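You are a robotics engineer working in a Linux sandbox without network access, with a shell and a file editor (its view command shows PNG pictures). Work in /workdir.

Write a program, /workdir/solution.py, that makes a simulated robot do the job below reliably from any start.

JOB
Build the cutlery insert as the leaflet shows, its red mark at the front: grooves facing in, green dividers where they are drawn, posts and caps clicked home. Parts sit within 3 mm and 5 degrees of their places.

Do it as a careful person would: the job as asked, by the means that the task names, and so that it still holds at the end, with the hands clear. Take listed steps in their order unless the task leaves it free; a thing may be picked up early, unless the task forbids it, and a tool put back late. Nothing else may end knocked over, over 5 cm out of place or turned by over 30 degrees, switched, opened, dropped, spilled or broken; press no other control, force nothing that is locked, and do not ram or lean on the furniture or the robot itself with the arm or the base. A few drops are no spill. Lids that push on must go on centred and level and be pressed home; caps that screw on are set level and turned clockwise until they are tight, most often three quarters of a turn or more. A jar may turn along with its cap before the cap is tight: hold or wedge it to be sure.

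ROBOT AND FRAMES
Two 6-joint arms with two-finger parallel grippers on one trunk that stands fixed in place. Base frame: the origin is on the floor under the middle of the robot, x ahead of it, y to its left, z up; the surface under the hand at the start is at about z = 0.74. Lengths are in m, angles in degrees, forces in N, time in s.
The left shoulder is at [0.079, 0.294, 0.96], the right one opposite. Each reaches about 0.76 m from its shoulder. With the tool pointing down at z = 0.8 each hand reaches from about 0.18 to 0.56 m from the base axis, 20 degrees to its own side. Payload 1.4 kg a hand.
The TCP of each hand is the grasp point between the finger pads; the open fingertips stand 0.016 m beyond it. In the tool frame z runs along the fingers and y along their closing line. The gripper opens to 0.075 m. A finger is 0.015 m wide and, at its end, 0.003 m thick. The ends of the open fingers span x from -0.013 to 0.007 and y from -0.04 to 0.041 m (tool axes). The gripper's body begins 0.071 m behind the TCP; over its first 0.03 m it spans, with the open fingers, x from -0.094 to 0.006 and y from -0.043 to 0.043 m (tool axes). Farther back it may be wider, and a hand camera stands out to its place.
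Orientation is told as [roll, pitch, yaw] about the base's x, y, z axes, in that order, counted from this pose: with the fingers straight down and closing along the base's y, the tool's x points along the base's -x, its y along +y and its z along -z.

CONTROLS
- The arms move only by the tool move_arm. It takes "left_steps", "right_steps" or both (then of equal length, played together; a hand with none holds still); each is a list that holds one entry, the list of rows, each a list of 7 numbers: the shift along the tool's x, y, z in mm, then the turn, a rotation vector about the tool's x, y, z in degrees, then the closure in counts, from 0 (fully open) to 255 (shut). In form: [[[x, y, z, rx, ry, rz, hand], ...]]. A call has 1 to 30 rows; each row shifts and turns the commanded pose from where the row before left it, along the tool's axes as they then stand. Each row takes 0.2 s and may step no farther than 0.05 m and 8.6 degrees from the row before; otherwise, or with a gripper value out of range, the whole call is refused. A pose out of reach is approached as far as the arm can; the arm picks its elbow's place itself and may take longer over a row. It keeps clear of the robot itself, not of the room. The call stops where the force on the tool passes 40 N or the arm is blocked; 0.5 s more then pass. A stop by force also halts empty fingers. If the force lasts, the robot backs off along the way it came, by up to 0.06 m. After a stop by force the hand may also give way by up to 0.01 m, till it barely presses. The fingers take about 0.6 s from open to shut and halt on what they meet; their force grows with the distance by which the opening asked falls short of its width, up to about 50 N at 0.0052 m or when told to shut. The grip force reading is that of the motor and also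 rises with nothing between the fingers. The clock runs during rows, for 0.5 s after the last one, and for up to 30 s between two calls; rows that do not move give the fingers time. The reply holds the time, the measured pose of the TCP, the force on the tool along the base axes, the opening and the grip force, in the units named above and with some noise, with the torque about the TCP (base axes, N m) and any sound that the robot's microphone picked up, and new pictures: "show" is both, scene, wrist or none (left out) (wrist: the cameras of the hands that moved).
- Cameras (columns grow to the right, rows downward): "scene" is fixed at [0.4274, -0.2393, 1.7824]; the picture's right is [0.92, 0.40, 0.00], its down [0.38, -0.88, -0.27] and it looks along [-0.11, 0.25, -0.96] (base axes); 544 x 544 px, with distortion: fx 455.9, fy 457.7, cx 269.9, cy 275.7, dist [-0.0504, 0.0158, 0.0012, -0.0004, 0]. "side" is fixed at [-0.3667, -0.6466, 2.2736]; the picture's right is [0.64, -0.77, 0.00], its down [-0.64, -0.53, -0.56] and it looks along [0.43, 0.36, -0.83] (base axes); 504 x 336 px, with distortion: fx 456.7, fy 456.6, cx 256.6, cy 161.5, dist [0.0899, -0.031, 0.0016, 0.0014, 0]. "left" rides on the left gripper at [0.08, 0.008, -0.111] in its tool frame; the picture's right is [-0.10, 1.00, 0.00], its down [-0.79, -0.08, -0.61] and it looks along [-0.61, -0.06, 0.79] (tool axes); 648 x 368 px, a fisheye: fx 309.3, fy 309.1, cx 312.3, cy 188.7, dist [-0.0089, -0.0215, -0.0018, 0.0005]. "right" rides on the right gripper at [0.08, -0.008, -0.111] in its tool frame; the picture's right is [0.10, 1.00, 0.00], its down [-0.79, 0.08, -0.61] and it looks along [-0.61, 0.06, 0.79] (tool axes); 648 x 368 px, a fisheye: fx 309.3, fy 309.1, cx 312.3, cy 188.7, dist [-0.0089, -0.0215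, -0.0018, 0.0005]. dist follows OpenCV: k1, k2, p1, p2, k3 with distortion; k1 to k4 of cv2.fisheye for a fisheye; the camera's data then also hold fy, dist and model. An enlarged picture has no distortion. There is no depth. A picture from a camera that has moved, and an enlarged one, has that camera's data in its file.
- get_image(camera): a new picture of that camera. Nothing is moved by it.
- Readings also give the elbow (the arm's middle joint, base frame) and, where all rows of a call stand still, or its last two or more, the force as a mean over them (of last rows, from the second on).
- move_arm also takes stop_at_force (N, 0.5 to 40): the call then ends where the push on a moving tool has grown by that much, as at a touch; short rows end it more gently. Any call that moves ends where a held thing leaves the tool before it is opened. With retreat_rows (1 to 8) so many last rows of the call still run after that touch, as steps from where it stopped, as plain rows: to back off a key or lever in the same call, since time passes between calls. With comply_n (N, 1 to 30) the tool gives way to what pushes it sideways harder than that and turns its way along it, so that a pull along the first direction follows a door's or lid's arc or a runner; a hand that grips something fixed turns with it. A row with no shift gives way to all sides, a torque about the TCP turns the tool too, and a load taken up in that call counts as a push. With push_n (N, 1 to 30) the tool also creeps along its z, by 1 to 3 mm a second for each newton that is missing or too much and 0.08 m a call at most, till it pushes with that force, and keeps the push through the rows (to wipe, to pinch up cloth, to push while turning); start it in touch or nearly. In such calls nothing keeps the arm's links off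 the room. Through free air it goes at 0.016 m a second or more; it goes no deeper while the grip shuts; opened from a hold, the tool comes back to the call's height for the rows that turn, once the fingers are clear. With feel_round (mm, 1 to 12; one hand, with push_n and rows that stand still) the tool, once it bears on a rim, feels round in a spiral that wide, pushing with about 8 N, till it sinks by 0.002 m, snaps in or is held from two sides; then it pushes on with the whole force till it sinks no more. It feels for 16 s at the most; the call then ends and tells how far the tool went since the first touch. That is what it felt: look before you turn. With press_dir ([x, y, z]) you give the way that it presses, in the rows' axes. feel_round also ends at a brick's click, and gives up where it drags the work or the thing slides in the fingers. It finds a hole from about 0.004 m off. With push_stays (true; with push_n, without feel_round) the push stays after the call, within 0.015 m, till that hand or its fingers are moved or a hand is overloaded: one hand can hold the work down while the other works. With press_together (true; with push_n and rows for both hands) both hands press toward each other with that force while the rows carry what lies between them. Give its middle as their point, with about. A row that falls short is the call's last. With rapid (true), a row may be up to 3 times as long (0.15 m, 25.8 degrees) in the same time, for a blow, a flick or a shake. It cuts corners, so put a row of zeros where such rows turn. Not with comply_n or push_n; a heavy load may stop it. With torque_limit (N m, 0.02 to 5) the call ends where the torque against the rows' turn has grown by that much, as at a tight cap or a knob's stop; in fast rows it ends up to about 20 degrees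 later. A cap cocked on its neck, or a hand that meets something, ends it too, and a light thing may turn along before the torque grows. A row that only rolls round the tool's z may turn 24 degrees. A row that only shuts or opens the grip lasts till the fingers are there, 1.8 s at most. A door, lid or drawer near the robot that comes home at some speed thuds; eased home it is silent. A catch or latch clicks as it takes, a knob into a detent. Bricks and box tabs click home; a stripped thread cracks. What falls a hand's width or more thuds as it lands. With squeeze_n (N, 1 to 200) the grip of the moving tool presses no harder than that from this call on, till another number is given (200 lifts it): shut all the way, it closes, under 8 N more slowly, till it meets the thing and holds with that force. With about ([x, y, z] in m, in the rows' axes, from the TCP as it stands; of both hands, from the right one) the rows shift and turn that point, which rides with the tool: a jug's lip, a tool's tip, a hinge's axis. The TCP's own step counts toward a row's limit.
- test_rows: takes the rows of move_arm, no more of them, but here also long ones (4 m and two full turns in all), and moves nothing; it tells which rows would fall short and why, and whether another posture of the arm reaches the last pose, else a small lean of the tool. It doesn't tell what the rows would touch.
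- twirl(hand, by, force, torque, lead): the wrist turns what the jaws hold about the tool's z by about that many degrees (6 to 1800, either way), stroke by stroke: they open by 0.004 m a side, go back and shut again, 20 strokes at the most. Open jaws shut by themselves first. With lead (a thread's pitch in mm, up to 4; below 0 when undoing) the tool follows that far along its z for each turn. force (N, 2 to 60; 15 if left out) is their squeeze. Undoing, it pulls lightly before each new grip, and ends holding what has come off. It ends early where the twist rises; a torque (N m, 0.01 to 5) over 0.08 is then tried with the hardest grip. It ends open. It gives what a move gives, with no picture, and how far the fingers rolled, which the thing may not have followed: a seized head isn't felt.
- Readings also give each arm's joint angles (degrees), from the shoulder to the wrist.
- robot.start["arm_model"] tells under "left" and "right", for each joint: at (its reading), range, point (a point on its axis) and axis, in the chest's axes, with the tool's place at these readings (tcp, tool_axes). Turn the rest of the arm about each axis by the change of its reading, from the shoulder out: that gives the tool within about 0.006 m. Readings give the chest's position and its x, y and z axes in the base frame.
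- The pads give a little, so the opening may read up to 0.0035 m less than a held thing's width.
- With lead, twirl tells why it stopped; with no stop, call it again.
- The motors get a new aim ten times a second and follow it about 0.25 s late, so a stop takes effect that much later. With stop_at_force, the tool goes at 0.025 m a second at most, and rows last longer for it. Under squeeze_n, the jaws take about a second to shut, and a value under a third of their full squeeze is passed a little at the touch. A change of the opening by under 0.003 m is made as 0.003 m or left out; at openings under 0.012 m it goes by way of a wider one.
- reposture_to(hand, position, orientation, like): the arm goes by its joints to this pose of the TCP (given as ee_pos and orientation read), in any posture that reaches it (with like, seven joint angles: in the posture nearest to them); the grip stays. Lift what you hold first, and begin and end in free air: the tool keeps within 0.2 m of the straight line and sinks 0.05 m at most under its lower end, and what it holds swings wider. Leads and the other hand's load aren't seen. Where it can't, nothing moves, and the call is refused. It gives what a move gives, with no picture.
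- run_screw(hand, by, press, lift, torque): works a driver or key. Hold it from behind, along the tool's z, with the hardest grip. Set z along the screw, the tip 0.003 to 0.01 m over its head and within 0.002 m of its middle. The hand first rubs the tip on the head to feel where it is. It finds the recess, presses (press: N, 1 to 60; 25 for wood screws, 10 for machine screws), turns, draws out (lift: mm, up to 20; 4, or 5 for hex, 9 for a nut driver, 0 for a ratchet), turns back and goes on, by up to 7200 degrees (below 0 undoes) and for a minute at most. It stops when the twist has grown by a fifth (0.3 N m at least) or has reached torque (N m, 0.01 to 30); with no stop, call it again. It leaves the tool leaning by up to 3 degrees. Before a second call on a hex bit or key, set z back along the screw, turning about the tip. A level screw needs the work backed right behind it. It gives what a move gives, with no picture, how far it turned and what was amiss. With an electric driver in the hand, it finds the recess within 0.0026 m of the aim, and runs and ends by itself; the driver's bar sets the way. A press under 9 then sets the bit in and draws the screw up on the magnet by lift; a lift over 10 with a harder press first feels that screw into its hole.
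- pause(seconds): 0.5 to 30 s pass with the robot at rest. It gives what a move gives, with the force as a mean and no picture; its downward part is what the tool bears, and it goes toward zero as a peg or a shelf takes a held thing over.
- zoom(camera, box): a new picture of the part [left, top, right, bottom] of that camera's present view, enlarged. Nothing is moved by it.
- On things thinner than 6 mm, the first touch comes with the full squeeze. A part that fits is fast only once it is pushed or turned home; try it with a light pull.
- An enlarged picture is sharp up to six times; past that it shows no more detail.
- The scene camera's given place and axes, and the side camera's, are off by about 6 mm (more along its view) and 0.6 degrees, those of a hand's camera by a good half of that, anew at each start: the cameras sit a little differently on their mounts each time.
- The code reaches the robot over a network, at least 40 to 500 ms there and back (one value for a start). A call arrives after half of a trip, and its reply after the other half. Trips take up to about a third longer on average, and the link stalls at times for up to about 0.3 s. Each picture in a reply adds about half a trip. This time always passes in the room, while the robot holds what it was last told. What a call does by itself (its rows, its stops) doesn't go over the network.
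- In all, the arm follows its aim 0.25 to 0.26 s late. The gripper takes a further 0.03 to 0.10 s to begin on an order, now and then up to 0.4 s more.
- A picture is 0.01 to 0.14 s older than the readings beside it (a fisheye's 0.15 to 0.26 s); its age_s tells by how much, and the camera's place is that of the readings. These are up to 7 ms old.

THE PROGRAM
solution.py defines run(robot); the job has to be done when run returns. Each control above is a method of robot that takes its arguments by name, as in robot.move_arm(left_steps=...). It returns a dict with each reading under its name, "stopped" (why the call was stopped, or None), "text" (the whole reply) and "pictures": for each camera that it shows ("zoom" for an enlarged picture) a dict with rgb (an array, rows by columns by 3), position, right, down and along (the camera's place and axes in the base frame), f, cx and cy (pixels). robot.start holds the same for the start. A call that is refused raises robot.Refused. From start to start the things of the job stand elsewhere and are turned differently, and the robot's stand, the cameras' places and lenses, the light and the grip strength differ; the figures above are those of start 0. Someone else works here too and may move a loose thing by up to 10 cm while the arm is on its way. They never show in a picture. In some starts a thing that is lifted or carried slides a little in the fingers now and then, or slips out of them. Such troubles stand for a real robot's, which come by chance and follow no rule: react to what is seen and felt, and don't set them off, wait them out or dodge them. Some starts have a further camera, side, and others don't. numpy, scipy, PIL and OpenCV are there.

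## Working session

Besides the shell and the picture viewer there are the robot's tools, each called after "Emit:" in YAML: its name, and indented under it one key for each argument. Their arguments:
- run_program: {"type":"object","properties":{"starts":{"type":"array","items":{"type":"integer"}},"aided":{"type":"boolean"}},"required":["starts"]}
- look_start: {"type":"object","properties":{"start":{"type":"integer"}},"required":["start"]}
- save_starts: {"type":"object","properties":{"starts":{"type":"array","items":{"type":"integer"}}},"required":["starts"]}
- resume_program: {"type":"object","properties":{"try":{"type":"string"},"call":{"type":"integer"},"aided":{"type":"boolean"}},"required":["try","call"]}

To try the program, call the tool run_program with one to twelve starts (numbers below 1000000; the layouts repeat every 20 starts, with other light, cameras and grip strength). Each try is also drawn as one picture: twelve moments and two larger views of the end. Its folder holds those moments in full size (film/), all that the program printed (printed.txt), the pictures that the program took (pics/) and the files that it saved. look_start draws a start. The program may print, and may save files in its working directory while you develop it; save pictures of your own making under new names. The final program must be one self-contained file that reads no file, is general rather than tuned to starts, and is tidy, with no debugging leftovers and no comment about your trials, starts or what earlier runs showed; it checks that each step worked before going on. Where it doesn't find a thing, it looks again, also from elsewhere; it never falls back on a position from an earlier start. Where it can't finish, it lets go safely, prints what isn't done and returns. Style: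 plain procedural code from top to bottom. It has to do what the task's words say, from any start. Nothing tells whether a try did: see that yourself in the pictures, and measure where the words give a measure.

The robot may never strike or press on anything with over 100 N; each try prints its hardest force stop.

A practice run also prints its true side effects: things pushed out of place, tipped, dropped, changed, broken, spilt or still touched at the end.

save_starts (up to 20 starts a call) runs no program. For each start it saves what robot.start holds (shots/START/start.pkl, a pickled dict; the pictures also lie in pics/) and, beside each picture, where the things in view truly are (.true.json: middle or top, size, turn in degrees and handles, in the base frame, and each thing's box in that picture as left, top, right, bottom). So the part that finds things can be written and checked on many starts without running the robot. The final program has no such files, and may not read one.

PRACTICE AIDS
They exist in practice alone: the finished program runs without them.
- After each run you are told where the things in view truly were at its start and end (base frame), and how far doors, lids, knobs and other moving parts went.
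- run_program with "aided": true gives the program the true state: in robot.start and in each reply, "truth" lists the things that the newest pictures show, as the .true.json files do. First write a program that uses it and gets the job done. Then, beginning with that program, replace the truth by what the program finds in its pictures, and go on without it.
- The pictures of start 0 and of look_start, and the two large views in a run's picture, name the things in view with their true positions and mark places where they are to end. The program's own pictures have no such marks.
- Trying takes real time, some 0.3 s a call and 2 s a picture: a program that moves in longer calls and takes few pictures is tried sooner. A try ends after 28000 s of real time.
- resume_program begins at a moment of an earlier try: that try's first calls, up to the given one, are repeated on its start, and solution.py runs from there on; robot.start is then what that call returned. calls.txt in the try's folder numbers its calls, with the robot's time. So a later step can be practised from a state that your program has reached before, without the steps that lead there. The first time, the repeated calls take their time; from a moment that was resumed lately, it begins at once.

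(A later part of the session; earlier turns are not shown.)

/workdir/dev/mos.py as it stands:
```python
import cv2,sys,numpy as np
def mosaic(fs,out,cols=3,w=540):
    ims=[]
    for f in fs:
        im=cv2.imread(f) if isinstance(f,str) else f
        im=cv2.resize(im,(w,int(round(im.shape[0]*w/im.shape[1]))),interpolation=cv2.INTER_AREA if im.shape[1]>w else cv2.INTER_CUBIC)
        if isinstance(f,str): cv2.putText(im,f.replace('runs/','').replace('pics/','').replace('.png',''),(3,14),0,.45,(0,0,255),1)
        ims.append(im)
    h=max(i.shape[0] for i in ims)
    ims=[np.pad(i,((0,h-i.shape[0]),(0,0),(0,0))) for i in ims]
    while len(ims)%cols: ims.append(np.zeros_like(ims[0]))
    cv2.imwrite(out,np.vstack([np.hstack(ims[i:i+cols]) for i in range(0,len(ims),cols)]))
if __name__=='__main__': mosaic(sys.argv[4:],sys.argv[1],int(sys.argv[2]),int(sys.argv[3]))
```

```bash
cd /workdir && cat src/60_look.py src/70_plan.py src/80_handle.py
```

```text
# ---------------------------------------------------------------- looking

OUT_OF_VIEW = np.array([-60., 0, 95, 70, 90, 0])
GOOD_FIT = 0.25


def box_corners(frame, x, y, z):
    return apply(frame, np.array(list(product(x, y, z))))


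def standing_parts():
    return [part for part in world.parts if all(part is not arm.part for arm in world.arms.values())]


def find_kit():
    """Finds the kit in the scene camera's picture; this ties the kit's frame to the robot's."""
    given = camera_frame(world.robot.start['pictures']['scene'])
    best = (0, None)
    for x, y in product((0.46, 0.36, 0.56), (0, 0.12, -0.12)):
        world.base = inv(pose((x, y, 0.752)))
        view = enlarge('scene', world.base @ given, box_corners(np.eye(4), (-0.24, 0.24), (-0.42, 0.42), (0,)))
        for doubt in (spread(55, 45, 10, 0.4, 0.4, 3), spread(8, 8, 12, 0.5, 0.5, 1)):
            shift, _, score = align([view], world.parts, np.eye(4), np.diag(doubt ** 2))
            view.frame = inv(shift) @ view.frame
        best = max(best, (score, view.frame), key=lambda option: option[0])
        if score > 0.35:
            break
    if best[0] < GOOD_FIT:
        raise Trouble('the kit is not to be seen')
    world.scene = best[1]
    kit, eye = given @ inv(world.scene), given[:3, 3]
    origin = eye + (kit[:3, 3] - eye) * (0.752 - eye[2]) / (kit[2, 3] - eye[2])
    world.base = inv(pose(origin, turn('z', np.arctan2(kit[1, 0], kit[0, 0]) / DEG)))


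def look(arm, points=None):
    """A picture from a hand's camera, fitted to the kit; the fit also tells where that hand truly is."""
    for widen in (2, 5):
        frame = true_camera(arm)
        if points is None:
            points = apply(frame, [(-0.6, -0.53, 1), (0.6, 0.17, 1)])
        view = enlarge(arm.hand, frame, points)
        arm.doubt[LOCAL, LOCAL] += np.diag(spread(0.2, 0.2, 0.2, 0.05, 0.05, 0.05) ** 2)
        slopes = camera_slopes(arm)
        shift, doubt, score = align([view], standing_parts(), frame, slopes @ arm.doubt @ slopes.T * widen)
        if score > GOOD_FIT:
            learn_camera(arm, inv(shift) @ frame, doubt + np.diag(spread(0.05, 0.05, 0.05, 0.015, 0.015, 0.015) ** 2))
            break
    view.frame, view.fitted, view.robot = true_camera(arm), score > GOOD_FIT, robot_solids()
    if arm.part:
        arm.part.pose = true_tool(arm) @ arm.held
    return view


def tool_frame(position, yaw=0, tilt=0):
    """A tool frame with the fingers down, turned about the vertical and tilted about their closing line."""
    return pose(position, turn('z', yaw) @ turn('y', -np.asarray(tilt)) @ DOWN)


def watch_post(arm):
    """Joint readings at which the hand is out of the other's way and its camera sees the plate from the side."""
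    s = SIDE[arm.hand]
    x, height, tilt = (v.ravel() for v in np.meshgrid((-0.12, -0.08, -0.04, 0), (0.26, 0.23, 0.2), (42, 38)))
    q = joints_for(arm, tool_frame(np.c_[x, 0 * x + 0.3 * s, height], -s * np.arctan2(0.3, -x) / DEG, tilt))
    return q[np.argmax(np.minimum(joint_room(q), 5))]


PLATE_ROOM = box_corners(np.eye(4), (-0.14, 0.14), (-0.17, 0.17), (0, 0.11))


def watch(arm):
    if norm(arm.q - watch_post(arm)) > 12:
        travel(arm, watch_post(arm))
    return look(arm, PLATE_ROOM)


def measure_fingertips(arm):
    """Corrects the camera's place on the hand from a picture of the open fingertips over the white plate."""
    travel(arm, joints_for(arm, tool_frame((-0.04, 0.02 * SIDE[arm.hand], 0.07), -25 * SIDE[arm.hand], 5)))
    tips = np.array([[5.5, side * (arm.opening / MM / 2 + 1.2), 15.5] for side in (-1, 1)]) * MM
    view = enlarge(arm.hand, arm.mount, box_corners(np.eye(4), (-0.03, 0.025), (-0.055, 0.055), (0, 0.02)))
    light, rays = view.tone[..., 0], []
    for tip in apply(inv(arm.mount), tips):
        (column, row), reach = to_pixels(view.picture, tip), int(11 * MM * view.picture['f'] / tip[2])
        left, top = max(int(column) - reach, 0), max(int(row) - reach, 0)
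        window = light[top:top + 3 * reach, left:left + 2 * reach]
        rows, columns = np.nonzero(window < (np.percentile(window[-reach:], 10) + np.percentile(window[:4], 10)) / 2)
        apex = rows < rows.min() + reach / 9
        rays.append([(left + columns[apex].mean() - view.picture['cx']) / view.picture['f'],
                     (top + rows[apex].mean() - view.picture['cy']) / view.picture['f'], 1])
    rays = np.array(rays) @ arm.mount[:3, :3].T
    rays /= norm(rays[:, [0, 2]], axis=1, keepdims=True)
    middle = rays.mean(0) * (tips[1, 1] - tips[0, 1]) / (rays[1, 1] - rays[0, 1])
    correction = tips.mean(0) - middle - arm.mount[:3, 3]
    note('tips', arm.hand, correction / MM, world.robot.z)
    if norm(correction) < 15 * MM:
        arm.mount = pose(correction) @ arm.mount
        arm.errors[MOUNT][:3] = 0
        arm.doubt[MOUNT, :] = arm.doubt[:, MOUNT] = 0
        arm.doubt[MOUNT, MOUNT] = np.diag(spread(0.5, 0.5, 0.5, 0.4, 0.4, 0.4) ** 2)
        arm.doubt[LOCAL, LOCAL] += np.diag(spread(3, 3, 3, 0.3, 0.3, 0.3) ** 2)


def start_up(robot):
    world.robot, world.reply = robot, robot.start
    world.arms = {hand: new_arm(hand, robot.start) for hand in SIDE}
    world.parts = [new_part('plate', np.eye(4))] + [new_part(kind, place) for kind in RACKS for place in RACKS[kind]]
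    for arm in world.arms.values():
        follow(arm, joint_path(arm, [arm.q, OUT_OF_VIEW]))
    find_kit()


# ---------------------------------------------------------------- choosing a hand and a grip

def place_for(frame, entry, turns=(0,), final=True, leans=(0,)):
    """Where a part is to go: it meets its slot or hole this much higher, and may be turned by any of the turns."""
    return SimpleNamespace(frame=frame, entry=entry * MM, turns=turns, final=final, leans=leans)


def grip_choices(kind):
    """Rows of turn, offset along the part, tilt, height on the part, depth in the fingers and width held."""
    if kind == 'post':
        return list(product((0, 90, 180, 270), (0,), range(0, 56, 5), (30,), (6,), (26,)))
    if kind == 'cap':
        return list(product(range(0, 360, 15), (0,), range(0, 46, 5), (7.5,), (11.5,), (28,)))
    half_length, half_thickness = SHAPES[kind].half / MM
    offsets = [at for at in (0, -12, 12, -34, 34, -68, 68, -98, 98) if abs(at) < half_length - 18]
    choices = list(product((0, 180), offsets, range(-20, 41, 5), (38,), (8,), (2 * half_thickness,)))
    if kind == 'green divider':
        choices += product((90, 270), (0,), range(0, 46, 5), (42,), (10,), (2 * half_length,))
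    return choices


def opening_for(width):
    return min(width + 22 * MM, 0.075)


def leaned(frame, lean):
    """A frame tipped toward the robot about its own origin."""
    return pose(frame[:3, 3], turn('y', -lean) @ frame[:3, :3])


def strain(arm, tools):
    """How awkward these tool frames are for the arm: nothing, more, or endless where they are out of reach."""
    q = joints_for(arm, tools)
    room = joint_room(q)
    return np.where(room > 0, (np.maximum(62 - q[..., 2], 0) / 12) ** 2 + np.maximum(6 - room, 0) / 3, np.inf)


def best_carry(part, start, place):
    """The easiest way for one hand to take the part from a pose to a place, or None."""
    yaw, along, tilt, height, depth, width = np.array(grip_choices(part.kind), float).T
    grips = tool_frame(np.c_[along, 0 * along, height] * MM, yaw, tilt) @ pose(np.c_[2 + 0 * depth, 0 * depth, -depth] * MM)
    options = []
    for arm, angle, lean in product(world.arms.values(), place.turns, place.leans):
        end = place.frame @ pose(rotation=turn('z', angle))
        mouth = leaned(raised(end, place.entry), lean)
        cost = (np.maximum(strain(arm, start @ grips), strain(arm, raised(start, 0.03) @ grips))
                + 1.5 * np.maximum(strain(arm, raised(mouth, 0.015) @ grips), strain(arm, (mouth if lean else end) @ grips))
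                + (along / 50) ** 2 + ((tilt - 10) / 25) ** 2 + (1.5 + lean / 8) * (lean > 0) + 1.5 * (width > 50))
        options += [SimpleNamespace(cost=cost[i], arm=arm, grip=grips[i], width=width[i] * MM, end=end, mouth=mouth,
                                    lean=lean, place=place) for i in np.argsort(cost)[:60] if cost[i] < np.inf]
    for carry in sorted(options, key=lambda option: option.cost)[:200]:
        points = hand_dots(opening_for(carry.width))
        own = (part.shape.hull[:, :3] @ apply(carry.grip, points).T + part.shape.hull[:, 3:]).max(0).min()
        lowest = carry.mouth if carry.lean else raised(carry.end, 0.02 * (carry.width > 0.05))
        room = clearance(carry.arm, np.array([start, lowest]) @ carry.grip, points[points[:, 2] < 0], [part], False).min()
        if min(own, room) > 4 * MM:
            return carry
    return None


def best_route(parts, place, stations=()):
    """The part and the carries that get one of these parts to the place most easily, by way of a station if need be."""
    routes = [(carry.cost, part, [carry]) for part in parts for carry in [best_carry(part, part.pose, place)] if carry]
    if min([route[0] for route in routes], default=np.inf) > DETOUR:
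        for station in stations:
            second = best_carry(parts[0], station.frame, place)
            for part in parts if second else ():
                first = best_carry(part, part.pose, station)
                if first:
                    routes.append((first.cost + second.cost + DETOUR, part, [first, second]))
    if not routes:
        raise Trouble(f'no hand can bring a {parts[0].kind} to its place')
    return min(routes, key=lambda route: route[0])[1:]


DETOUR = 6


# ---------------------------------------------------------------- taking and placing a part

def part_room(part, frame, margin):
    x, y = part.shape.half + margin
    return box_corners(frame, (-x, x), (-y, y), (-margin, part.shape.top + margin))


def fit_part(part, views, pivot, doubts):
    """Corrects a part's pose from the views, trying ever wider doubts. Tells whether the part was found."""
    for doubt in doubts:
        shift, _, score = align(views, [part], pivot, np.diag(doubt ** 2))
        if score > GOOD_FIT:
            part.pose = shift @ part.pose
            return True
    return False


def check_hold(arm):
    """Measures with both hands' cameras how the part lies in the fingers."""
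    part = arm.part
    views = [look(other(arm), np.r_[part_room(part, part.pose, 0.03), part_room(part, raised(part.pose, -0.05), 0.05)]), look(arm)]
    if not fit_part(part, views, true_tool(arm), (spread(1.2, 0.7, 1.2, 1, 1.5, 1), spread(5, 1.5, 5, 3, 8, 3))):
        raise Trouble(f'the {part.kind} is not to be seen in the fingers')
    arm.held = inv(true_tool(arm)) @ part.pose


def take(part, carry):
    arm = carry.arm
    watch(other(arm))
    set_fingers(arm, opening_for(carry.width))
    height = part.shape.top - carry.grip[2, 3] + 0.03
    travel(arm, joints_for(arm, raised(part.pose @ carry.grip, height)))
    fit_part(part, [look(arm)], part.pose, [spread(1, 1, 0.3, 1, 1, 1.5)])
    glide(arm, part.pose @ carry.grip)
    look(arm)
    steer(arm, part.pose @ carry.grip, np.eye(4), np.diag(1 / spread(1, 1, 1.5, 1.5, 1.5, 1.5)))
    set_fingers(arm, 0)
    note('gripped', arm.opening / MM, mmdeg(untwist(inv(part.pose @ carry.grip) @ true_tool(arm))))
    if abs(arm.opening - carry.width + 1.5 * MM) > 3.5 * MM:
        raise Trouble(f'the fingers missed the {part.kind}')
    error = untwist(inv(true_tool(arm)) @ part.pose @ carry.grip)
    arm.part, arm.held = part, twist(error * (1, 0, 1, 0, 1, 0)) @ inv(carry.grip)
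    glide(arm, raised(true_tool(arm), 0.028), 0.006)


def land(arm, mouth, depth):
    """Lines the held part up over the mouth and lowers it by the shoulder alone. Tells how deep it went in."""
    half = arm.part.shape.half[0]
    down = point_slopes(arm, arm.held[:3, 3])[:3, 1]
    shear = np.eye(6)
    shear[:2, 2] = -down[:2] / down[2]
    axes = np.kron(np.eye(2), turn('z', -np.arctan2(mouth[1, 0], mouth[0, 0]) / DEG))
    weights = np.diag(1 / spread(0.55, 0.55, 1.8, 1.2, min(1.2, 0.07 / half), min(1.2, 0.035 / half))) @ axes @ shear
    hover = pose(down / down[2] * 4 * MM) @ mouth
    for _ in range(4):
        if steer(arm, hover, arm.held, weights):
            break
        look(arm)
    note('hover', axes @ shear @ mmdeg(offset(mouth, arm.part.pose)))
    for extra in (0, 0.003):
        follow(arm, [arm.q + np.eye(6)[1] * (mouth[2, 3] - depth - extra - arm.part.pose[2, 3]) / down[2]], False)
        reached = mouth[2, 3] - apply(arm.part.pose, [(-half, 0, 0), (half, 0, 0)])[:, 2].max()
        note('landed', round(reached / MM, 1), mmdeg(offset(mouth, arm.part.pose)), world.reply[arm.hand + '_contact_force'])
        if reached > 0.55 * depth:
            break
    return reached


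def press(arm, point):
    """Pushes down with a point of the tool, harder and harder. Tells whether something snapped home."""
    start = arm.q
    give = point_slopes(arm, point)[2] / DEG / STIFFNESS
    for force in range(6, 37, 3):
        send(arm, [start - give * force], rest=1)
        snapped = 'snap' in world.reply['text'] or 'click' in world.reply['text']
        if snapped:
            break
    note('pressed', force, snapped, world.reply[arm.hand + '_contact_force'], arm.part and mmdeg(untwist(arm.part.pose)))
    send(arm, [start - give * force / 2, start])
    return snapped


def let_go(arm, width):
    part, arm.part = arm.part, None
    set_fingers(arm, opening_for(width))
    tool = true_tool(arm)
    glide(arm, raised(tool, part.pose[2, 3] + part.shape.top + 0.03 - tool[2, 3]))


AIMS = np.array([(0, 0), (0, 0), (1, 0), (-1, 0), (0, 1), (0, -1), (1, 1), (-1, -1), (1, -1), (-1, 1), (2, 0), (-2, 0), (0, 2), (0, -2)])


def enter(carry):
    """Brings the held part's lower end into its slots or hole, aiming a little aside if it lands on the rim."""
    arm = carry.arm
    depth = min(carry.place.entry * 0.8, 7 * MM)
    for aim in AIMS * 0.9 * MM:
        glide(arm, raised(carry.mouth, 0.005) @ inv(arm.held))
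        check_hold(arm)
        if land(arm, pose((*aim, 0)) @ carry.mouth, depth) > 0.55 * depth:
            return
    raise Trouble(f'the {arm.part.kind} does not go in')


def put(part, carry):
    arm = carry.arm
    travel(arm, joints_for(arm, raised(carry.mouth, 0.025) @ inv(arm.held)))
    check_hold(arm)
    close_up(part)
    if carry.place.entry:
        enter(carry)
    else:
        glide(arm, raised(carry.end, 0.004) @ inv(arm.held))
        look(arm)
        steer(arm, raised(carry.end, 0.004), arm.held, np.diag(1 / spread(2, 2, 2, 0.7, 0.5, 2)))
    if part.kind in ('post', 'cap'):
        if carry.place.final:
            press(arm, arm.held[:3, 3])
    elif carry.lean:
        right_up(carry)
    else:
        glide(arm, raised(carry.end, 0.02 if carry.width > 0.05 else -0.002) @ inv(arm.held), 0.005, False)
        note('seated', mmdeg(offset(carry.end, part.pose)), world.reply[arm.hand + '_contact_force'])
    let_go(arm, carry.width)
    part.pose = carry.end
    views = [look(other(arm), part_room(part, part.pose, 0.05)), look(arm)]
    fit_part(part, views, part.pose, [spread(1, 1, 2, 1, 1, 1), spread(3, 3, 15, 5, 4, 3)])
    note('put', part.kind, mmdeg(offset(part.pose, carry.end)))
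    if carry.place.final:
        part.done, part.slack = True, part.slack * 0.3


def move(part, carry):
    note('carry', part.kind, carry.arm.hand, round(carry.cost, 1), 'lean', carry.lean, 'grip', carry.grip[:3, 3] / MM, Rotation.from_matrix(carry.grip[:3, :3] @ DOWN).as_euler('ZYX', True))
    take(part, carry)
    check_hold(carry.arm)
    put(part, carry)


def right_up(carry):
    """Stands a leaning wall up in the mouths of its slots, between loosened fingers, so that it slides in."""
    arm, part = carry.arm, carry.arm.part
    glide(arm, true_tool(arm) @ inv(part.pose @ inv(part.pose)) if False else pose(-part.pose[:3, 2] * 0.003) @ true_tool(arm), 0.005, False)
    close_up(part)
    arm.part = None
    set_fingers(arm, carry.width / np.cos(carry.lean * DEG) + 0.022 * np.tan(carry.lean * DEG) + 0.003)
    close_up(part)
    for k in range(6):
        tool = true_tool(arm)
        glide(arm, pose((0.004, 0, 0)) @ tool, free=False)
        note('right_up', tool[:3, 3] / MM)
        close_up(part)
        if true_tool(arm)[0, 3] > carry.end[0, 3]: break
    arm.part = part
```

```bash
cd /workdir && cat dev/x3.py dev/debug.py dev/show.py dev/build.sh dev/sub.py; ls runs; ls runs/012*
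```

```text
def fetch(kind, place, stations=()):
    part, carries = best_route([p for p in world.parts if p.kind == kind and not p.done], place, stations)
    move(part, carries[0])
    if len(carries) > 1: move(part, best_carry(part, part.pose, place))
def run(robot):
    try:
        start_up(Spy(robot))
        for arm in world.arms.values():
            watch(arm); measure_fingertips(arm); watch(arm)
        for x, y in ((108, -138), (108, 138), (-108, -138), (-108, 138)):
            fetch('post', place_for(spot(x, y, 10), 9, (0, 90, 180, 270)), [place_for(spot(-108, -138, 10), 9, (0, 90, 180, 270), False)] * (x > 0))
        fetch('long wall', place_for(spot(108, 0, 10, 90), 50, leans=(0, 8, 12, 16, 20, 24)))
        fetch('long wall', place_for(spot(-108, 0, 10, -90), 50))
        st = [place_for(spot(0, y, 10, a), 0, final=False) for y in (0,) for a in (-120, -90, -60, 60, 90, 120, 0)]
        fetch('short wall', place_for(spot(0, -138, 10, 0), 50), st)
        fetch('short wall', place_for(spot(0, 138, 10, 180), 50), st)
        for y in (69, 0, -69):
            fetch('pale divider', place_for(spot(0, y, 10), 50, (0, 180)), [place_for(spot(0, -69, 10), 50, (0, 180), False)] * (y > -69))
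        for x, y in ((52, 103.5), (-52, 103.5), (0, 34.5), (52, -34.5), (-52, -103.5)):
            fetch('green divider', place_for(spot(x, y, 10, 90), 50, (0, 180)), [place_for(spot(-52, -34.5, 10, 90), 50, (0, 180), False)])
    except Trouble as t:
        note('TROUBLE', t); print(t)
    finally:
        dump()
# ---- development only
import pickle, time
np.set_printoptions(precision=2, suppress=True, linewidth=170)
LOG = []
class Spy:
    def __init__(self, robot):
        self.r = robot; self.start = robot.start; self.Refused = robot.Refused; self.n = 0; self.z = 0
    def __getattr__(self, name):
        def f(**k):
            r = getattr(self.r, name)(**k); self.n += 1
            if name == 'zoom': self.z += 1; r['pictures']['zoom']['n'] = self.z
            else:
                LOG.append(dict(k='call', n=self.n, name=name, args={a: b for a, b in k.items() if not a.endswith('steps')}, text=r['text'], stopped=r['stopped'], truth=r.get('truth')))
            return r
        return f
def note(*a):
    LOG.append(dict(k='note', n=world.robot.n, text=' '.join(str(x) for x in a)))
def keep(k, **e): LOG.append(dict(k=k, n=world.robot.n, **e))
def mmdeg(six): return np.r_[six[:3] / MM, six[3:] / DEG]
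_align = align
def align(views, parts, pivot, doubt):
    t = time.process_time(); shift, cov, score = _align(views, parts, pivot, doubt)
    keep('fit', what=parts[0].kind if len(parts) == 1 else 'kit', score=score, six=mmdeg(untwist(inv(pivot) @ shift @ pivot)), sd=mmdeg(np.sqrt(np.diag(cov))), prior=mmdeg(np.sqrt(np.diag(doubt))), t=time.process_time() - t,
         views=[(v.picture.get('n'), to_pixels(v.picture, apply(inv(v.frame) @ shift, visible_edges(v, parts, shift)[0])).astype(np.float16), v.frame) for v in views], pose=shift @ parts[0].pose)
    return shift, cov, score
def dump():
    pickle.dump(LOG, open('log.pkl', 'wb'))
def kit_truth(robot):
    t = [t for t in robot.start['truth'] if t['name'] == 'pale long divider']; g = [t for t in robot.start['truth'] if t['name'] == 'green cross divider']
    return np.array([t[0]['centre'][0], g[0]['centre'][1] + .212, .752])
def close_up(part):
    arm = [a for a in world.arms.values() if a.part is part] or [min(world.arms.values(), key=lambda a: norm(true_tool(a)[:3, 3] - part.pose[:3, 3]))]
    o = other(arm[0]); enlarge(o.hand, true_camera(o), part_room(part, raised(part.pose, -.015), .015), 30); note('close-up', world.robot.z)
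"""python3 dev/show.py RUN [from [to]] [-k kinds] : print the log;  python3 dev/show.py RUN -p i j k .. : overlays of log entries (fit) ; -z n.. raw zooms"""
import sys,pickle,glob,cv2,numpy as np;sys.path.insert(0,'dev')
from mos import mosaic
np.set_printoptions(precision=2,suppress=True,linewidth=190)
d='runs/%03d_start%s'%(int(sys.argv[1].split('_')[0]),sys.argv[1].split('_')[1]);L=pickle.load(open(d+'/log.pkl','rb'));a=sys.argv[2:]
Z=sorted(glob.glob(d+'/pics/*zoom.png'),key=lambda f:int(f.split('/')[-1].split('_')[0]))
def pic(n): return cv2.imread(Z[n-1])
def bright(im): return (255*(im/255.)**.7).astype(np.uint8)
def label(im,t): cv2.putText(im,t,(4,22),0,im.shape[1]/1100+.2,(0,255,255),2);return im
if a[:1]==['-p'] or a[:1]==['-z']:
    ims=[];o=[x for x in a[1:] if x[0]=='w'];W=int(o[0][1:]) if o else 600
    for i in [int(x) for x in a[1:] if x[0]!='w']:
        if a[0]=='-z': ims.append(label(bright(pic(i)),str(i)));continue
        e=L[i]
        for n,u,_ in e['views']:
            im=bright(cv2.resize(pic(n),None,fx=2,fy=2,interpolation=cv2.INTER_CUBIC))
            for p,q in (u.astype(float)+.5)*2-.5: cv2.line(im,tuple(int(v*16) for v in p*.75+q*.25),tuple(int(v*16) for v in p*.25+q*.75),(0,0,255),1 if W>800 else 2,cv2.LINE_AA,4)
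            ims.append(label(im,f"{i} n{n} {e['what']} {e['score']:.2f}"))
    mosaic(ims,'v/a.png',min(len(ims),1800//W),W)
else:
    kinds=a[a.index('-k')+1].split(',') if '-k' in a else('note','fit','call');r=[int(x) for x in a if x.isdigit()]+[None,None]
    for i,e in enumerate(L):
        if e['k'] not in kinds or e['n']<(r[0] or 0) or e['n']>(r[1] or 1e9): continue
        if e['k']=='note': print('n%d'%e['n'],e['text'])
        elif e['k']=='fit': print('n%d'%e['n'],f"[{i}] {e['what']} {e['score']:.2f}",e['six'],'sd',e['sd'],[(v[0],len(v[1])) for v in e['views']])
        elif e['k']=='call':
            x=[l for l in e['text'].split('\n') if not l.startswith(('left_','right_','time','chest','left joints','right joints'))]
            if x or e['stopped']: print('n%d'%e['n'],e['name'],e['stopped'],x)
        else: print('n%d'%e['n'],{k:v for k,v in e.items() if k not in 'kn'})
#!/bin/bash
# build.sh EXPERIMENT : dev build
cd /workdir; cat src/*.py dev/debug.py dev/$1.py > solution.py; python3 -c "import solution" && echo built
def sub(f,a,b):
    import glob
    f=glob.glob('/workdir/src/%s*'%f)[0] if f[0].isdigit() else '/workdir/'+f
    s=open(f).read();assert s.count(a)==1,(f,s.count(a),a);open(f,'w').write(s.replace(a,b))
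002_start8
003_start0
003_start1
003_start10
003_start17
003_start4
003_start5
004_start19
005_start1
005_start2
006_start3
007_start1
008_start1
009_start1
009_start14
010_start14
011_start1
012_start0
calls.txt
film
film.png
log.pkl
pics
printed.txt
solution.py
```

```bash
cd /workdir && python3 dev/show.py 12_0 -k note,call | cut -c1-170 | grep -v -e travel -e close-up | head -150
```

```text
n7 tips left [-1.86 -1.05  4.29] 3
n13 tips right [-1.33 -0.06  2.88] 6
n15 carry post right 0.4 lean 0 grip [-0.   -4.35 34.59] [ 90. -25.   0.]
n29 gripped 25.2 [ 1.21 -0.08  1.09  0.32 -0.46  0.31]
n41 hover [ 0.34 -0.54 -3.73  0.84  0.78  0.57]
n42 landed 4.8 [ 1.31 -0.31  4.82  1.1  -0.05  0.58] [-4.0, -1.2, -0.4]
n49 move_arm None ['heard: snap']
n49 pressed 24 True [-1.6, -1.0, 22.1] [ 104.68 -141.26    5.61   -1.8     0.55   -0.43]
n54 put post [-0.1   0.28  0.4  -0.16 -0.16  0.95]
n54 carry post left 0.0 lean 0 grip [-0.   -3.01 35.56] [ 90. -10.   0.]
n63 gripped 25.2 [ 1.06  0.66  0.49  0.2  -0.23  0.34]
n84 hover [ 0.25 -0.3  -3.78  0.43 -0.51  0.68]
n85 landed 1.9 [ 0.77 -0.87  2.17  0.2  -0.97  0.66] [-0.3, 0.9, 1.1]
n86 landed 3.6 [-0.1  -1.19  3.81  0.22 -0.86  0.59] [2.2, -1.1, 1.0]
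n93 hover [ 0.5  -0.33 -2.34  0.6   0.16 -0.52]
n94 landed 2.7 [ 1.84 -1.66  2.84  0.18 -0.55 -0.58] [-6.3, 2.3, 1.2]
n95 landed 3.5 [ 1.08 -1.01  3.63  0.32 -0.41 -0.58] [-1.0, 0.6, 0.5]
n100 hover [ 0.55 -0.16 -3.75  0.26  0.03 -0.06]
n101 landed -1.4 [ 0.54 -0.45 -1.35  0.1  -0.32  0.01] [0.4, 0.3, 1.2]
n102 landed 4.0 [ 2.05 -1.18  4.15 -0.14 -0.82 -0.06] [-0.7, 0.2, 0.5]
n111 move_arm None ['heard: snap']
n111 pressed 30 True [-3.5, 1.4, 25.4] [102.91 140.58   3.91   0.58   1.77   0.09]
n116 put post [ 0.04 -0.45  0.25 -0.32  0.14 -0.09]
n116 carry post left 0.0 lean 0 grip [ 0.    3.48 35.28] [-90. -15.   0.]
n125 gripped 25.499999999999996 [ 0.04  0.33 -0.69 -0.01 -0.66  0.05]
n141 hover [ 0.08  0.4  -3.89  0.38 -0.41 -0.68]
n142 landed 2.9 [ 0.42 -0.22  3.04 -0.28 -0.74 -0.6 ] [1.1, -0.9, 0.3]
n143 landed 7.4 [ 0.41 -0.6   7.61 -0.53 -0.84 -0.62] [-1.4, 2.2, 0.2]
n148 move_arm None ['heard: snap']
n148 pressed 18 True [0.1, 0.9, 17.3] [-109.05 -135.7     7.36    0.96    1.04    0.57]
n153 put post [ 0.1   0.23  0.56  0.18 -0.    0.57]
n153 carry post left 0.0 lean 0 grip [ 0.    3.01 35.56] [-90. -10.   0.]
n162 gripped 25.2 [ 0.13  0.07 -0.98 -0.13 -0.92 -0.49]
n176 hover [-0.35 -0.34 -2.69 -0.67  0.64 -0.09]
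n177 landed 5.4 [ 0.68 -0.61  5.53 -1.39 -0.53 -0.1 ] [-2.8, 0.9, 1.2]
n185 move_arm None ['heard: snap']
n185 pressed 27 True [-0.3, 0.8, 23.1] [-109.96  139.47    8.84    1.69    0.89    0.  ]
n190 put post [ 0.19  0.05  0.43  0.02 -0.14 -0.25]
n190 carry long wall left 1.8 lean 0 grip [33.42  0.   46.23] [ 0. 10.  0.]
n199 gripped 9.4 [ 1.07  0.39 -0.61  0.7  -0.02 -0.21]
n217 hover [ 0.48  0.14 -4.88  0.08 -0.13  0.06]
n218 landed 3.1 [ 0.43  1.76  3.23  0.06 -0.96  0.08] [-8.7, 3.4, -0.1]
n219 landed 2.2 [ 0.81  3.12  3.2   0.42 -1.12  0.21] [-1.6, 3.5, 2.5]
n226 hover [-0.03  0.29 -2.39 -0.69 -0.46 -0.17]
n227 landed 3.2 [ 0.01 -0.24  3.5   0.12 -1.1  -0.12] [0.3, 0.7, 0.8]
n228 landed 7.7 [-0.46 -0.22  7.83  0.06 -1.19 -0.06] [-0.2, 1.1, 0.4]
n229 seated [ 0.11 -0.11 -0.73  0.09 -0.32  0.08] [0.3, 0.0, 1.3]
n233 put long wall [-0.37 -0.37  0.19 -0.01  0.23  0.01]
n233 carry long wall left 0.0 lean 0 grip [-3.36  0.   45.53] [  0. -10.   0.]
n241 gripped 9.6 [-0.33  0.14 -0.35  0.3  -0.27  0.32]
n254 hover [-0.42  0.5  -4.98 -0.08  0.24  0.18]
n255 landed 0.5 [ 0.34  0.82  1.38 -0.37 -0.45  0.19] [-4.4, 4.0, 3.1]
n256 landed 0.7 [ 0.23  0.89  1.62 -0.39 -0.43  0.17] [-2.8, 2.5, 3.9]
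n267 hover [ 0.19  0.46 -4.6   0.41 -0.12  0.  ]
n268 landed 1.2 [ 0.98 -0.9   3.53 -1.03 -1.09  0.02] [-0.8, 2.2, 0.5]
n269 landed 5.8 [ 0.91 -1.57  9.23 -1.51 -1.31  0.01] [0.0, 0.0, 0.3]
n270 seated [ 0.43 -0.64 -0.03 -0.38  0.09  0.03] [1.1, -2.3, 5.5]
n274 put long wall [-0.06  0.18  0.24  0.07 -0.14  0.02]
n274 carry short wall left 1.5 lean 0 grip [-18.67   0.    42.84] [  0. -40.   0.]
n281 gripped 9.4 [ 0.31 -0.11 -0.09 -0.28 -0.28 -0.2 ]
n296 hover [ 0.01 -0.2  -3.65  0.17 -0.08  0.1 ]
n297 landed 3.7 [ 0.36 -0.58  4.51 -0.41 -0.45  0.04] [-0.5, 2.4, 0.0]
n298 landed 5.4 [ 0.16 -0.67  6.2  -0.52 -0.46  0.09] [0.1, 0.8, 0.1]
n299 seated [-0.25 -0.42 -0.35 -0.2  -0.13 -0.05] [0.7, -1.5, 4.1]
n303 put short wall [ 0.22  1.72  0.11  1.93 -0.01 -0.02]
n303 carry short wall left 0.0 lean 0 grip [-3.36  0.   45.53] [  0. -10.   0.]
n310 gripped 9.6 [-0.33  0.01 -1.22  0.29  0.1   0.06]
n321 seated [ 0.37 -1.18  0.66 -0.31 -0.32 -0.12] [0.1, 1.7, 1.7]
n325 put short wall [-0.1   0.27 -0.25 -0.13  0.17  0.16]
n325 carry short wall left 0.0 lean 0 grip [ 3.36 -0.   45.53] [180. -10.   0.]
n334 gripped 9.6 [ 0.37  0.98  0.61 -0.28  0.33  0.04]
n348 hover [-0.04  0.18 -3.9  -0.59  0.27 -0.17]
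n349 landed 2.2 [ 0.85 -0.34  4.7   0.15 -1.42 -0.05] [-1.6, 0.1, 1.3]
n350 landed 4.8 [ 0.74 -0.13  7.61  0.06 -1.63 -0.05] [-1.3, 1.0, 0.2]
n351 seated [-0.5   0.02 -0.46  0.26  0.03 -0.16] [3.3, -0.5, 3.7]
n355 put short wall [ 0.52 -0.23  0.11 -0.04  0.01  0.09]
n355 carry pale divider right 0.1 lean 0 grip [-16.     0.    45.21] [  0. -15.   0.]
n364 gripped 9.4 [ 0.76 -0.06  0.97 -0.59  0.45  0.01]
n376 hover [-0.18 -0.33 -3.97 -0.15  0.32  0.01]
n377 landed 5.9 [ 0.76  0.66  6.7   0.7  -0.44 -0.06] [-2.8, -4.8, -0.4]
n378 seated [ 0.76  0.51  0.95  0.43 -0.35 -0.01] [-2.3, -2.7, 2.4]
n382 put pale divider [-0.27  0.25 -0.34  0.92  0.03 -0.  ]
n382 carry pale divider right 0.0 lean 0 grip [-3.36  0.   45.53] [  0. -10.   0.]
n389 gripped 9.6 [ 0.97 -0.53 -0.58 -0.04  0.32 -0.13]
n404 hover [-0.36 -0.38 -3.84 -0.01  0.1  -0.08]
n405 landed 3.5 [ 0.76  0.67  4.93  0.78 -0.79 -0.05] [-3.9, -4.3, -0.7]
n406 landed 7.1 [ 1.31  1.3   9.2   1.16 -1.15 -0.08] [-4.5, -5.3, -0.5]
n407 seated [ 0.33  0.13  0.86  0.17 -0.05 -0.01] [1.5, 0.5, 2.2]
n411 put pale divider [ 0.4   0.37 -0.3   0.6  -0.02  0.17]
n411 carry pale divider right 0.0 lean 0 grip [-3.36  0.   45.53] [  0. -10.   0.]
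n418 gripped 9.6 [-0.24 -0.16  1.34 -0.07 -0.05 -0.15]
n432 hover [ 0.02  0.04 -3.86  0.24 -0.11 -0.02]
n433 landed 1.8 [ 1.08  0.61  3.8   0.91 -1.05 -0.05] [-1.2, -1.0, 1.1]
n434 landed 3.8 [ 1.24  0.6   6.08  0.98 -1.21 -0.07] [-0.9, -0.4, 2.0]
n440 hover [-0.31 -0.41 -4.75 -0.07  0.44  0.11]
n441 landed 4.2 [ 1.51  0.84  5.8   0.85 -0.88  0.1 ] [-3.4, -2.6, -1.1]
n442 seated [ 0.59  0.37 -1.34  0.36 -0.28 -0.04] [-0.3, -0.6, 0.8]
n446 put pale divider [ 0.23  0.48 -0.19  0.51 -0.01  0.16]
n446 carry green divider left 0.6 lean 0 grip [ 5.73 -0.   43.93] [180. -30.   0.]
n457 gripped 5.199999999999999 [ 0.52  0.62 -0.31  0.81 -0.02 -0.13]
n474 hover [ 0.09  0.18 -5.22 -0.02 -0.69 -0.16]
n475 landed 4.5 [ 0.71 -0.41  4.64  0.29 -1.11 -0.04] [-2.0, 0.5, 1.8]
n476 seated [ 0.16  0.28 -0.    0.3  -0.18 -0.35] [-1.5, 1.9, 4.0]
n480 put green divider [ 0.34 -0.77  0.05 -0.12 -0.01  0.44]
n480 carry green divider right 0.1 lean 0 grip [-4.    0.   45.21] [  0. -15.   0.]
n488 gripped 5.199999999999999 [-0.24  1.23  0.79 -0.2  -0.    0.07]
n507 hover [-0.31  0.4  -4.76  0.62  0.43  0.27]
n508 landed 2.3 [-0.56 -0.27  2.53  0.39  0.09  0.2 ] [-1.5, -1.7, 0.7]
n509 landed 8.0 [ 0.79  1.35  8.66  1.19 -0.43  0.15] [-3.9, -5.7, -0.1]
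n510 seated [ 0.39  0.49 -1.38  0.39  0.07  0.1 ] [0.0, 0.7, 1.5]
n514 put green divider [ 0.19 -0.08 -0.01  0.27 -0.44  0.06]
n514 carry green divider right 0.0 lean 0 grip [-3.36  0.   45.53] [  0. -10.   0.]
n525 gripped 5.199999999999999 [-0.5  -0.53 -1.46 -0.18  0.96 -0.38]
n546 hover [ 0.04  0.16 -3.07 -0.54  0.03 -0.09]
n547 landed 2.5 [-0.01  0.57  2.77  0.46 -1.   -0.06] [-5.3, -4.8, -1.0]
n548 landed 7.9 [ 0.93  1.71  8.4   0.97 -1.43 -0.03] [1.2, 0.4, 0.0]
n549 seated [ 0.06  0.04 -0.26  0.14 -0.16  0.14] [4.0, 5.4, 5.8]
n553 put green divider [-1.32 -1.68 -0.2   0.64  1.7  -0.1 ]
n553 carry green divider right 0.0 lean 0 grip [-3.36  0.   45.53] [  0. -10.   0.]
n560 gripped 5.199999999999999 [ 0.69  0.81  1.16 -0.01 -0.06  0.27]
n575 hover [ 0.22 -0.25 -4.89  0.09  0.42  0.3 ]
n576 landed 5.1 [ 0.97  0.83  5.24  0.28 -0.83  0.23] [-1.6, -2.1, 0.7]
n577 seated [-0.21  0.18 -0.63  0.07 -0.32  0.22] [1.1, -0.7, 2.3]
n581 put green divider [-1.38  1.52 -0.07 -0.53  1.77 -0.18]
n581 carry green divider right 0.0 lean 0 grip [-3.36  0.   45.53] [  0. -10.   0.]
n589 gripped 5.199999999999999 [-0.03 -0.42 -1.48 -0.12 -0.16  0.22]
n601 hover [-0.08 -0.34 -3.22 -0.11  0.74 -0.37]
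n602 landed 5.5 [ 1.01  0.39  5.5  -0.02 -1.09 -0.38] [0.7, 0.4, 1.4]
n603 seated [ 1.09 -1.08 -0.99 -0.14 -0.39 -0.24] [0.3, -0.7, 6.3]
n607 put green divider [-0.14 -0.5   0.09 -0.13 -0.1   0.3 ]
```

View /workdir/runs/012_start0/film.png

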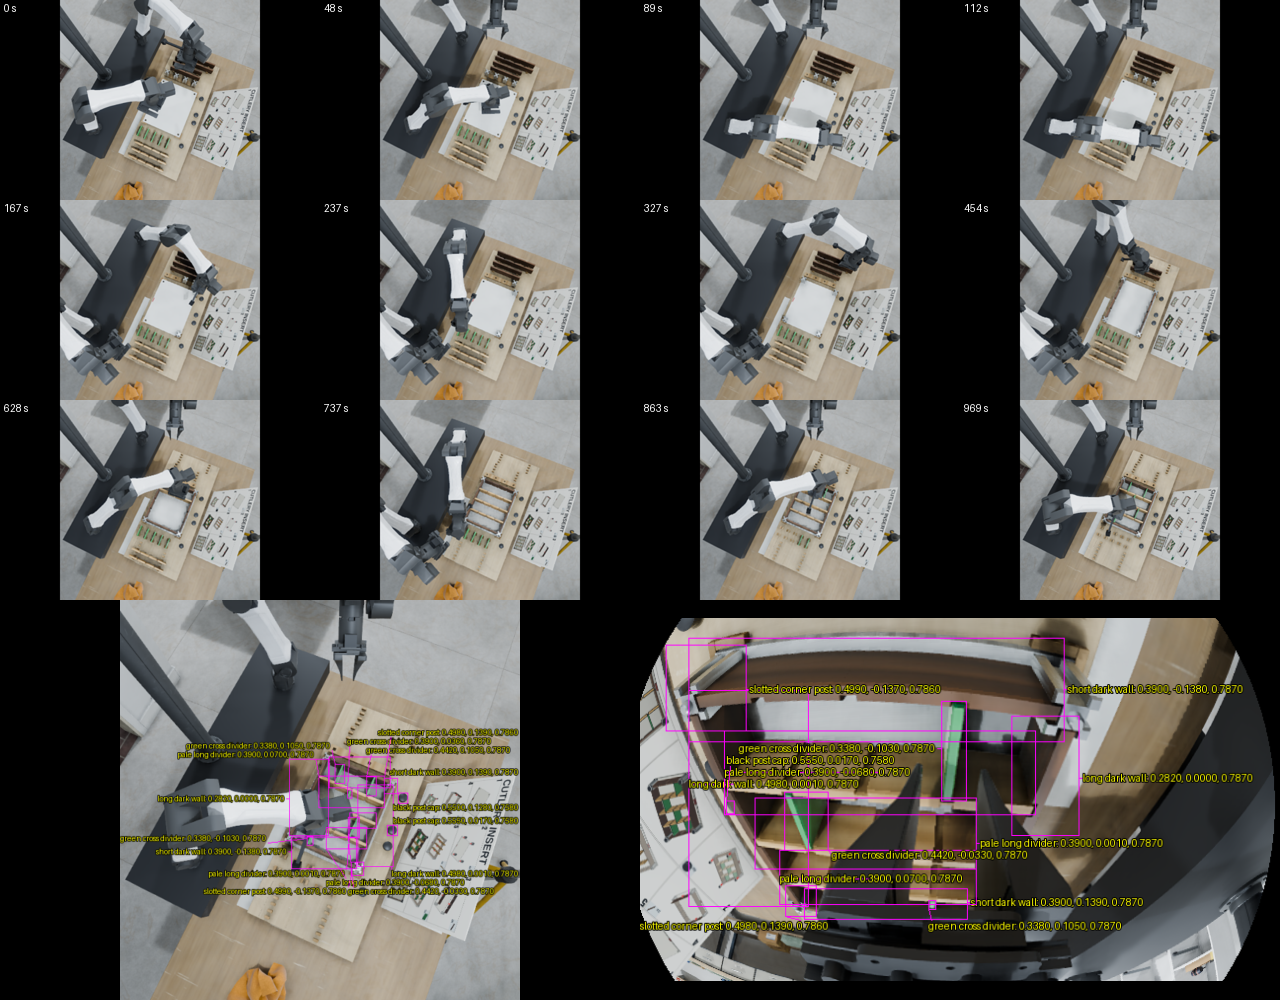

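```bash
cd /workdir && python3 dev/show.py 12_0 -k note | grep -e close-up -e carry | cut -c1-50 | paste - - | head -20
```

```text
n15 carry post right 0.4 lean 0 grip [-0.   -4.35 	n36 close-up 15
n54 carry post left 0.0 lean 0 grip [-0.   -3.01 3	n70 close-up 28
n116 carry post left 0.0 lean 0 grip [ 0.    3.48 	n132 close-up 48
n153 carry post left 0.0 lean 0 grip [ 0.    3.01 	n169 close-up 61
n190 carry long wall left 1.8 lean 0 grip [33.42  	n207 close-up 74
n233 carry long wall left 0.0 lean 0 grip [-3.36  	n248 close-up 92
n274 carry short wall left 1.5 lean 0 grip [-18.67	n288 close-up 109
n303 carry short wall left 0.0 lean 0 grip [-3.36 	n318 close-up 123
n325 carry short wall left 0.0 lean 0 grip [ 3.36 	n341 close-up 134
n355 carry pale divider right 0.1 lean 0 grip [-16	n371 close-up 148
n382 carry pale divider right 0.0 lean 0 grip [-3.	n396 close-up 161
n411 carry pale divider right 0.0 lean 0 grip [-3.	n425 close-up 175
n446 carry green divider left 0.6 lean 0 grip [ 5.	n464 close-up 191
n480 carry green divider right 0.1 lean 0 grip [-4	n495 close-up 205
n514 carry green divider right 0.0 lean 0 grip [-3	n532 close-up 219
n553 carry green divider right 0.0 lean 0 grip [-3	n567 close-up 233
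n581 carry green divider right 0.0 lean 0 grip [-3	n596 close-up 247
```

```bash
cd /workdir && python3 dev/show.py 12_0 -z 74 92 134 191 w900
```

```text
(no output)
```

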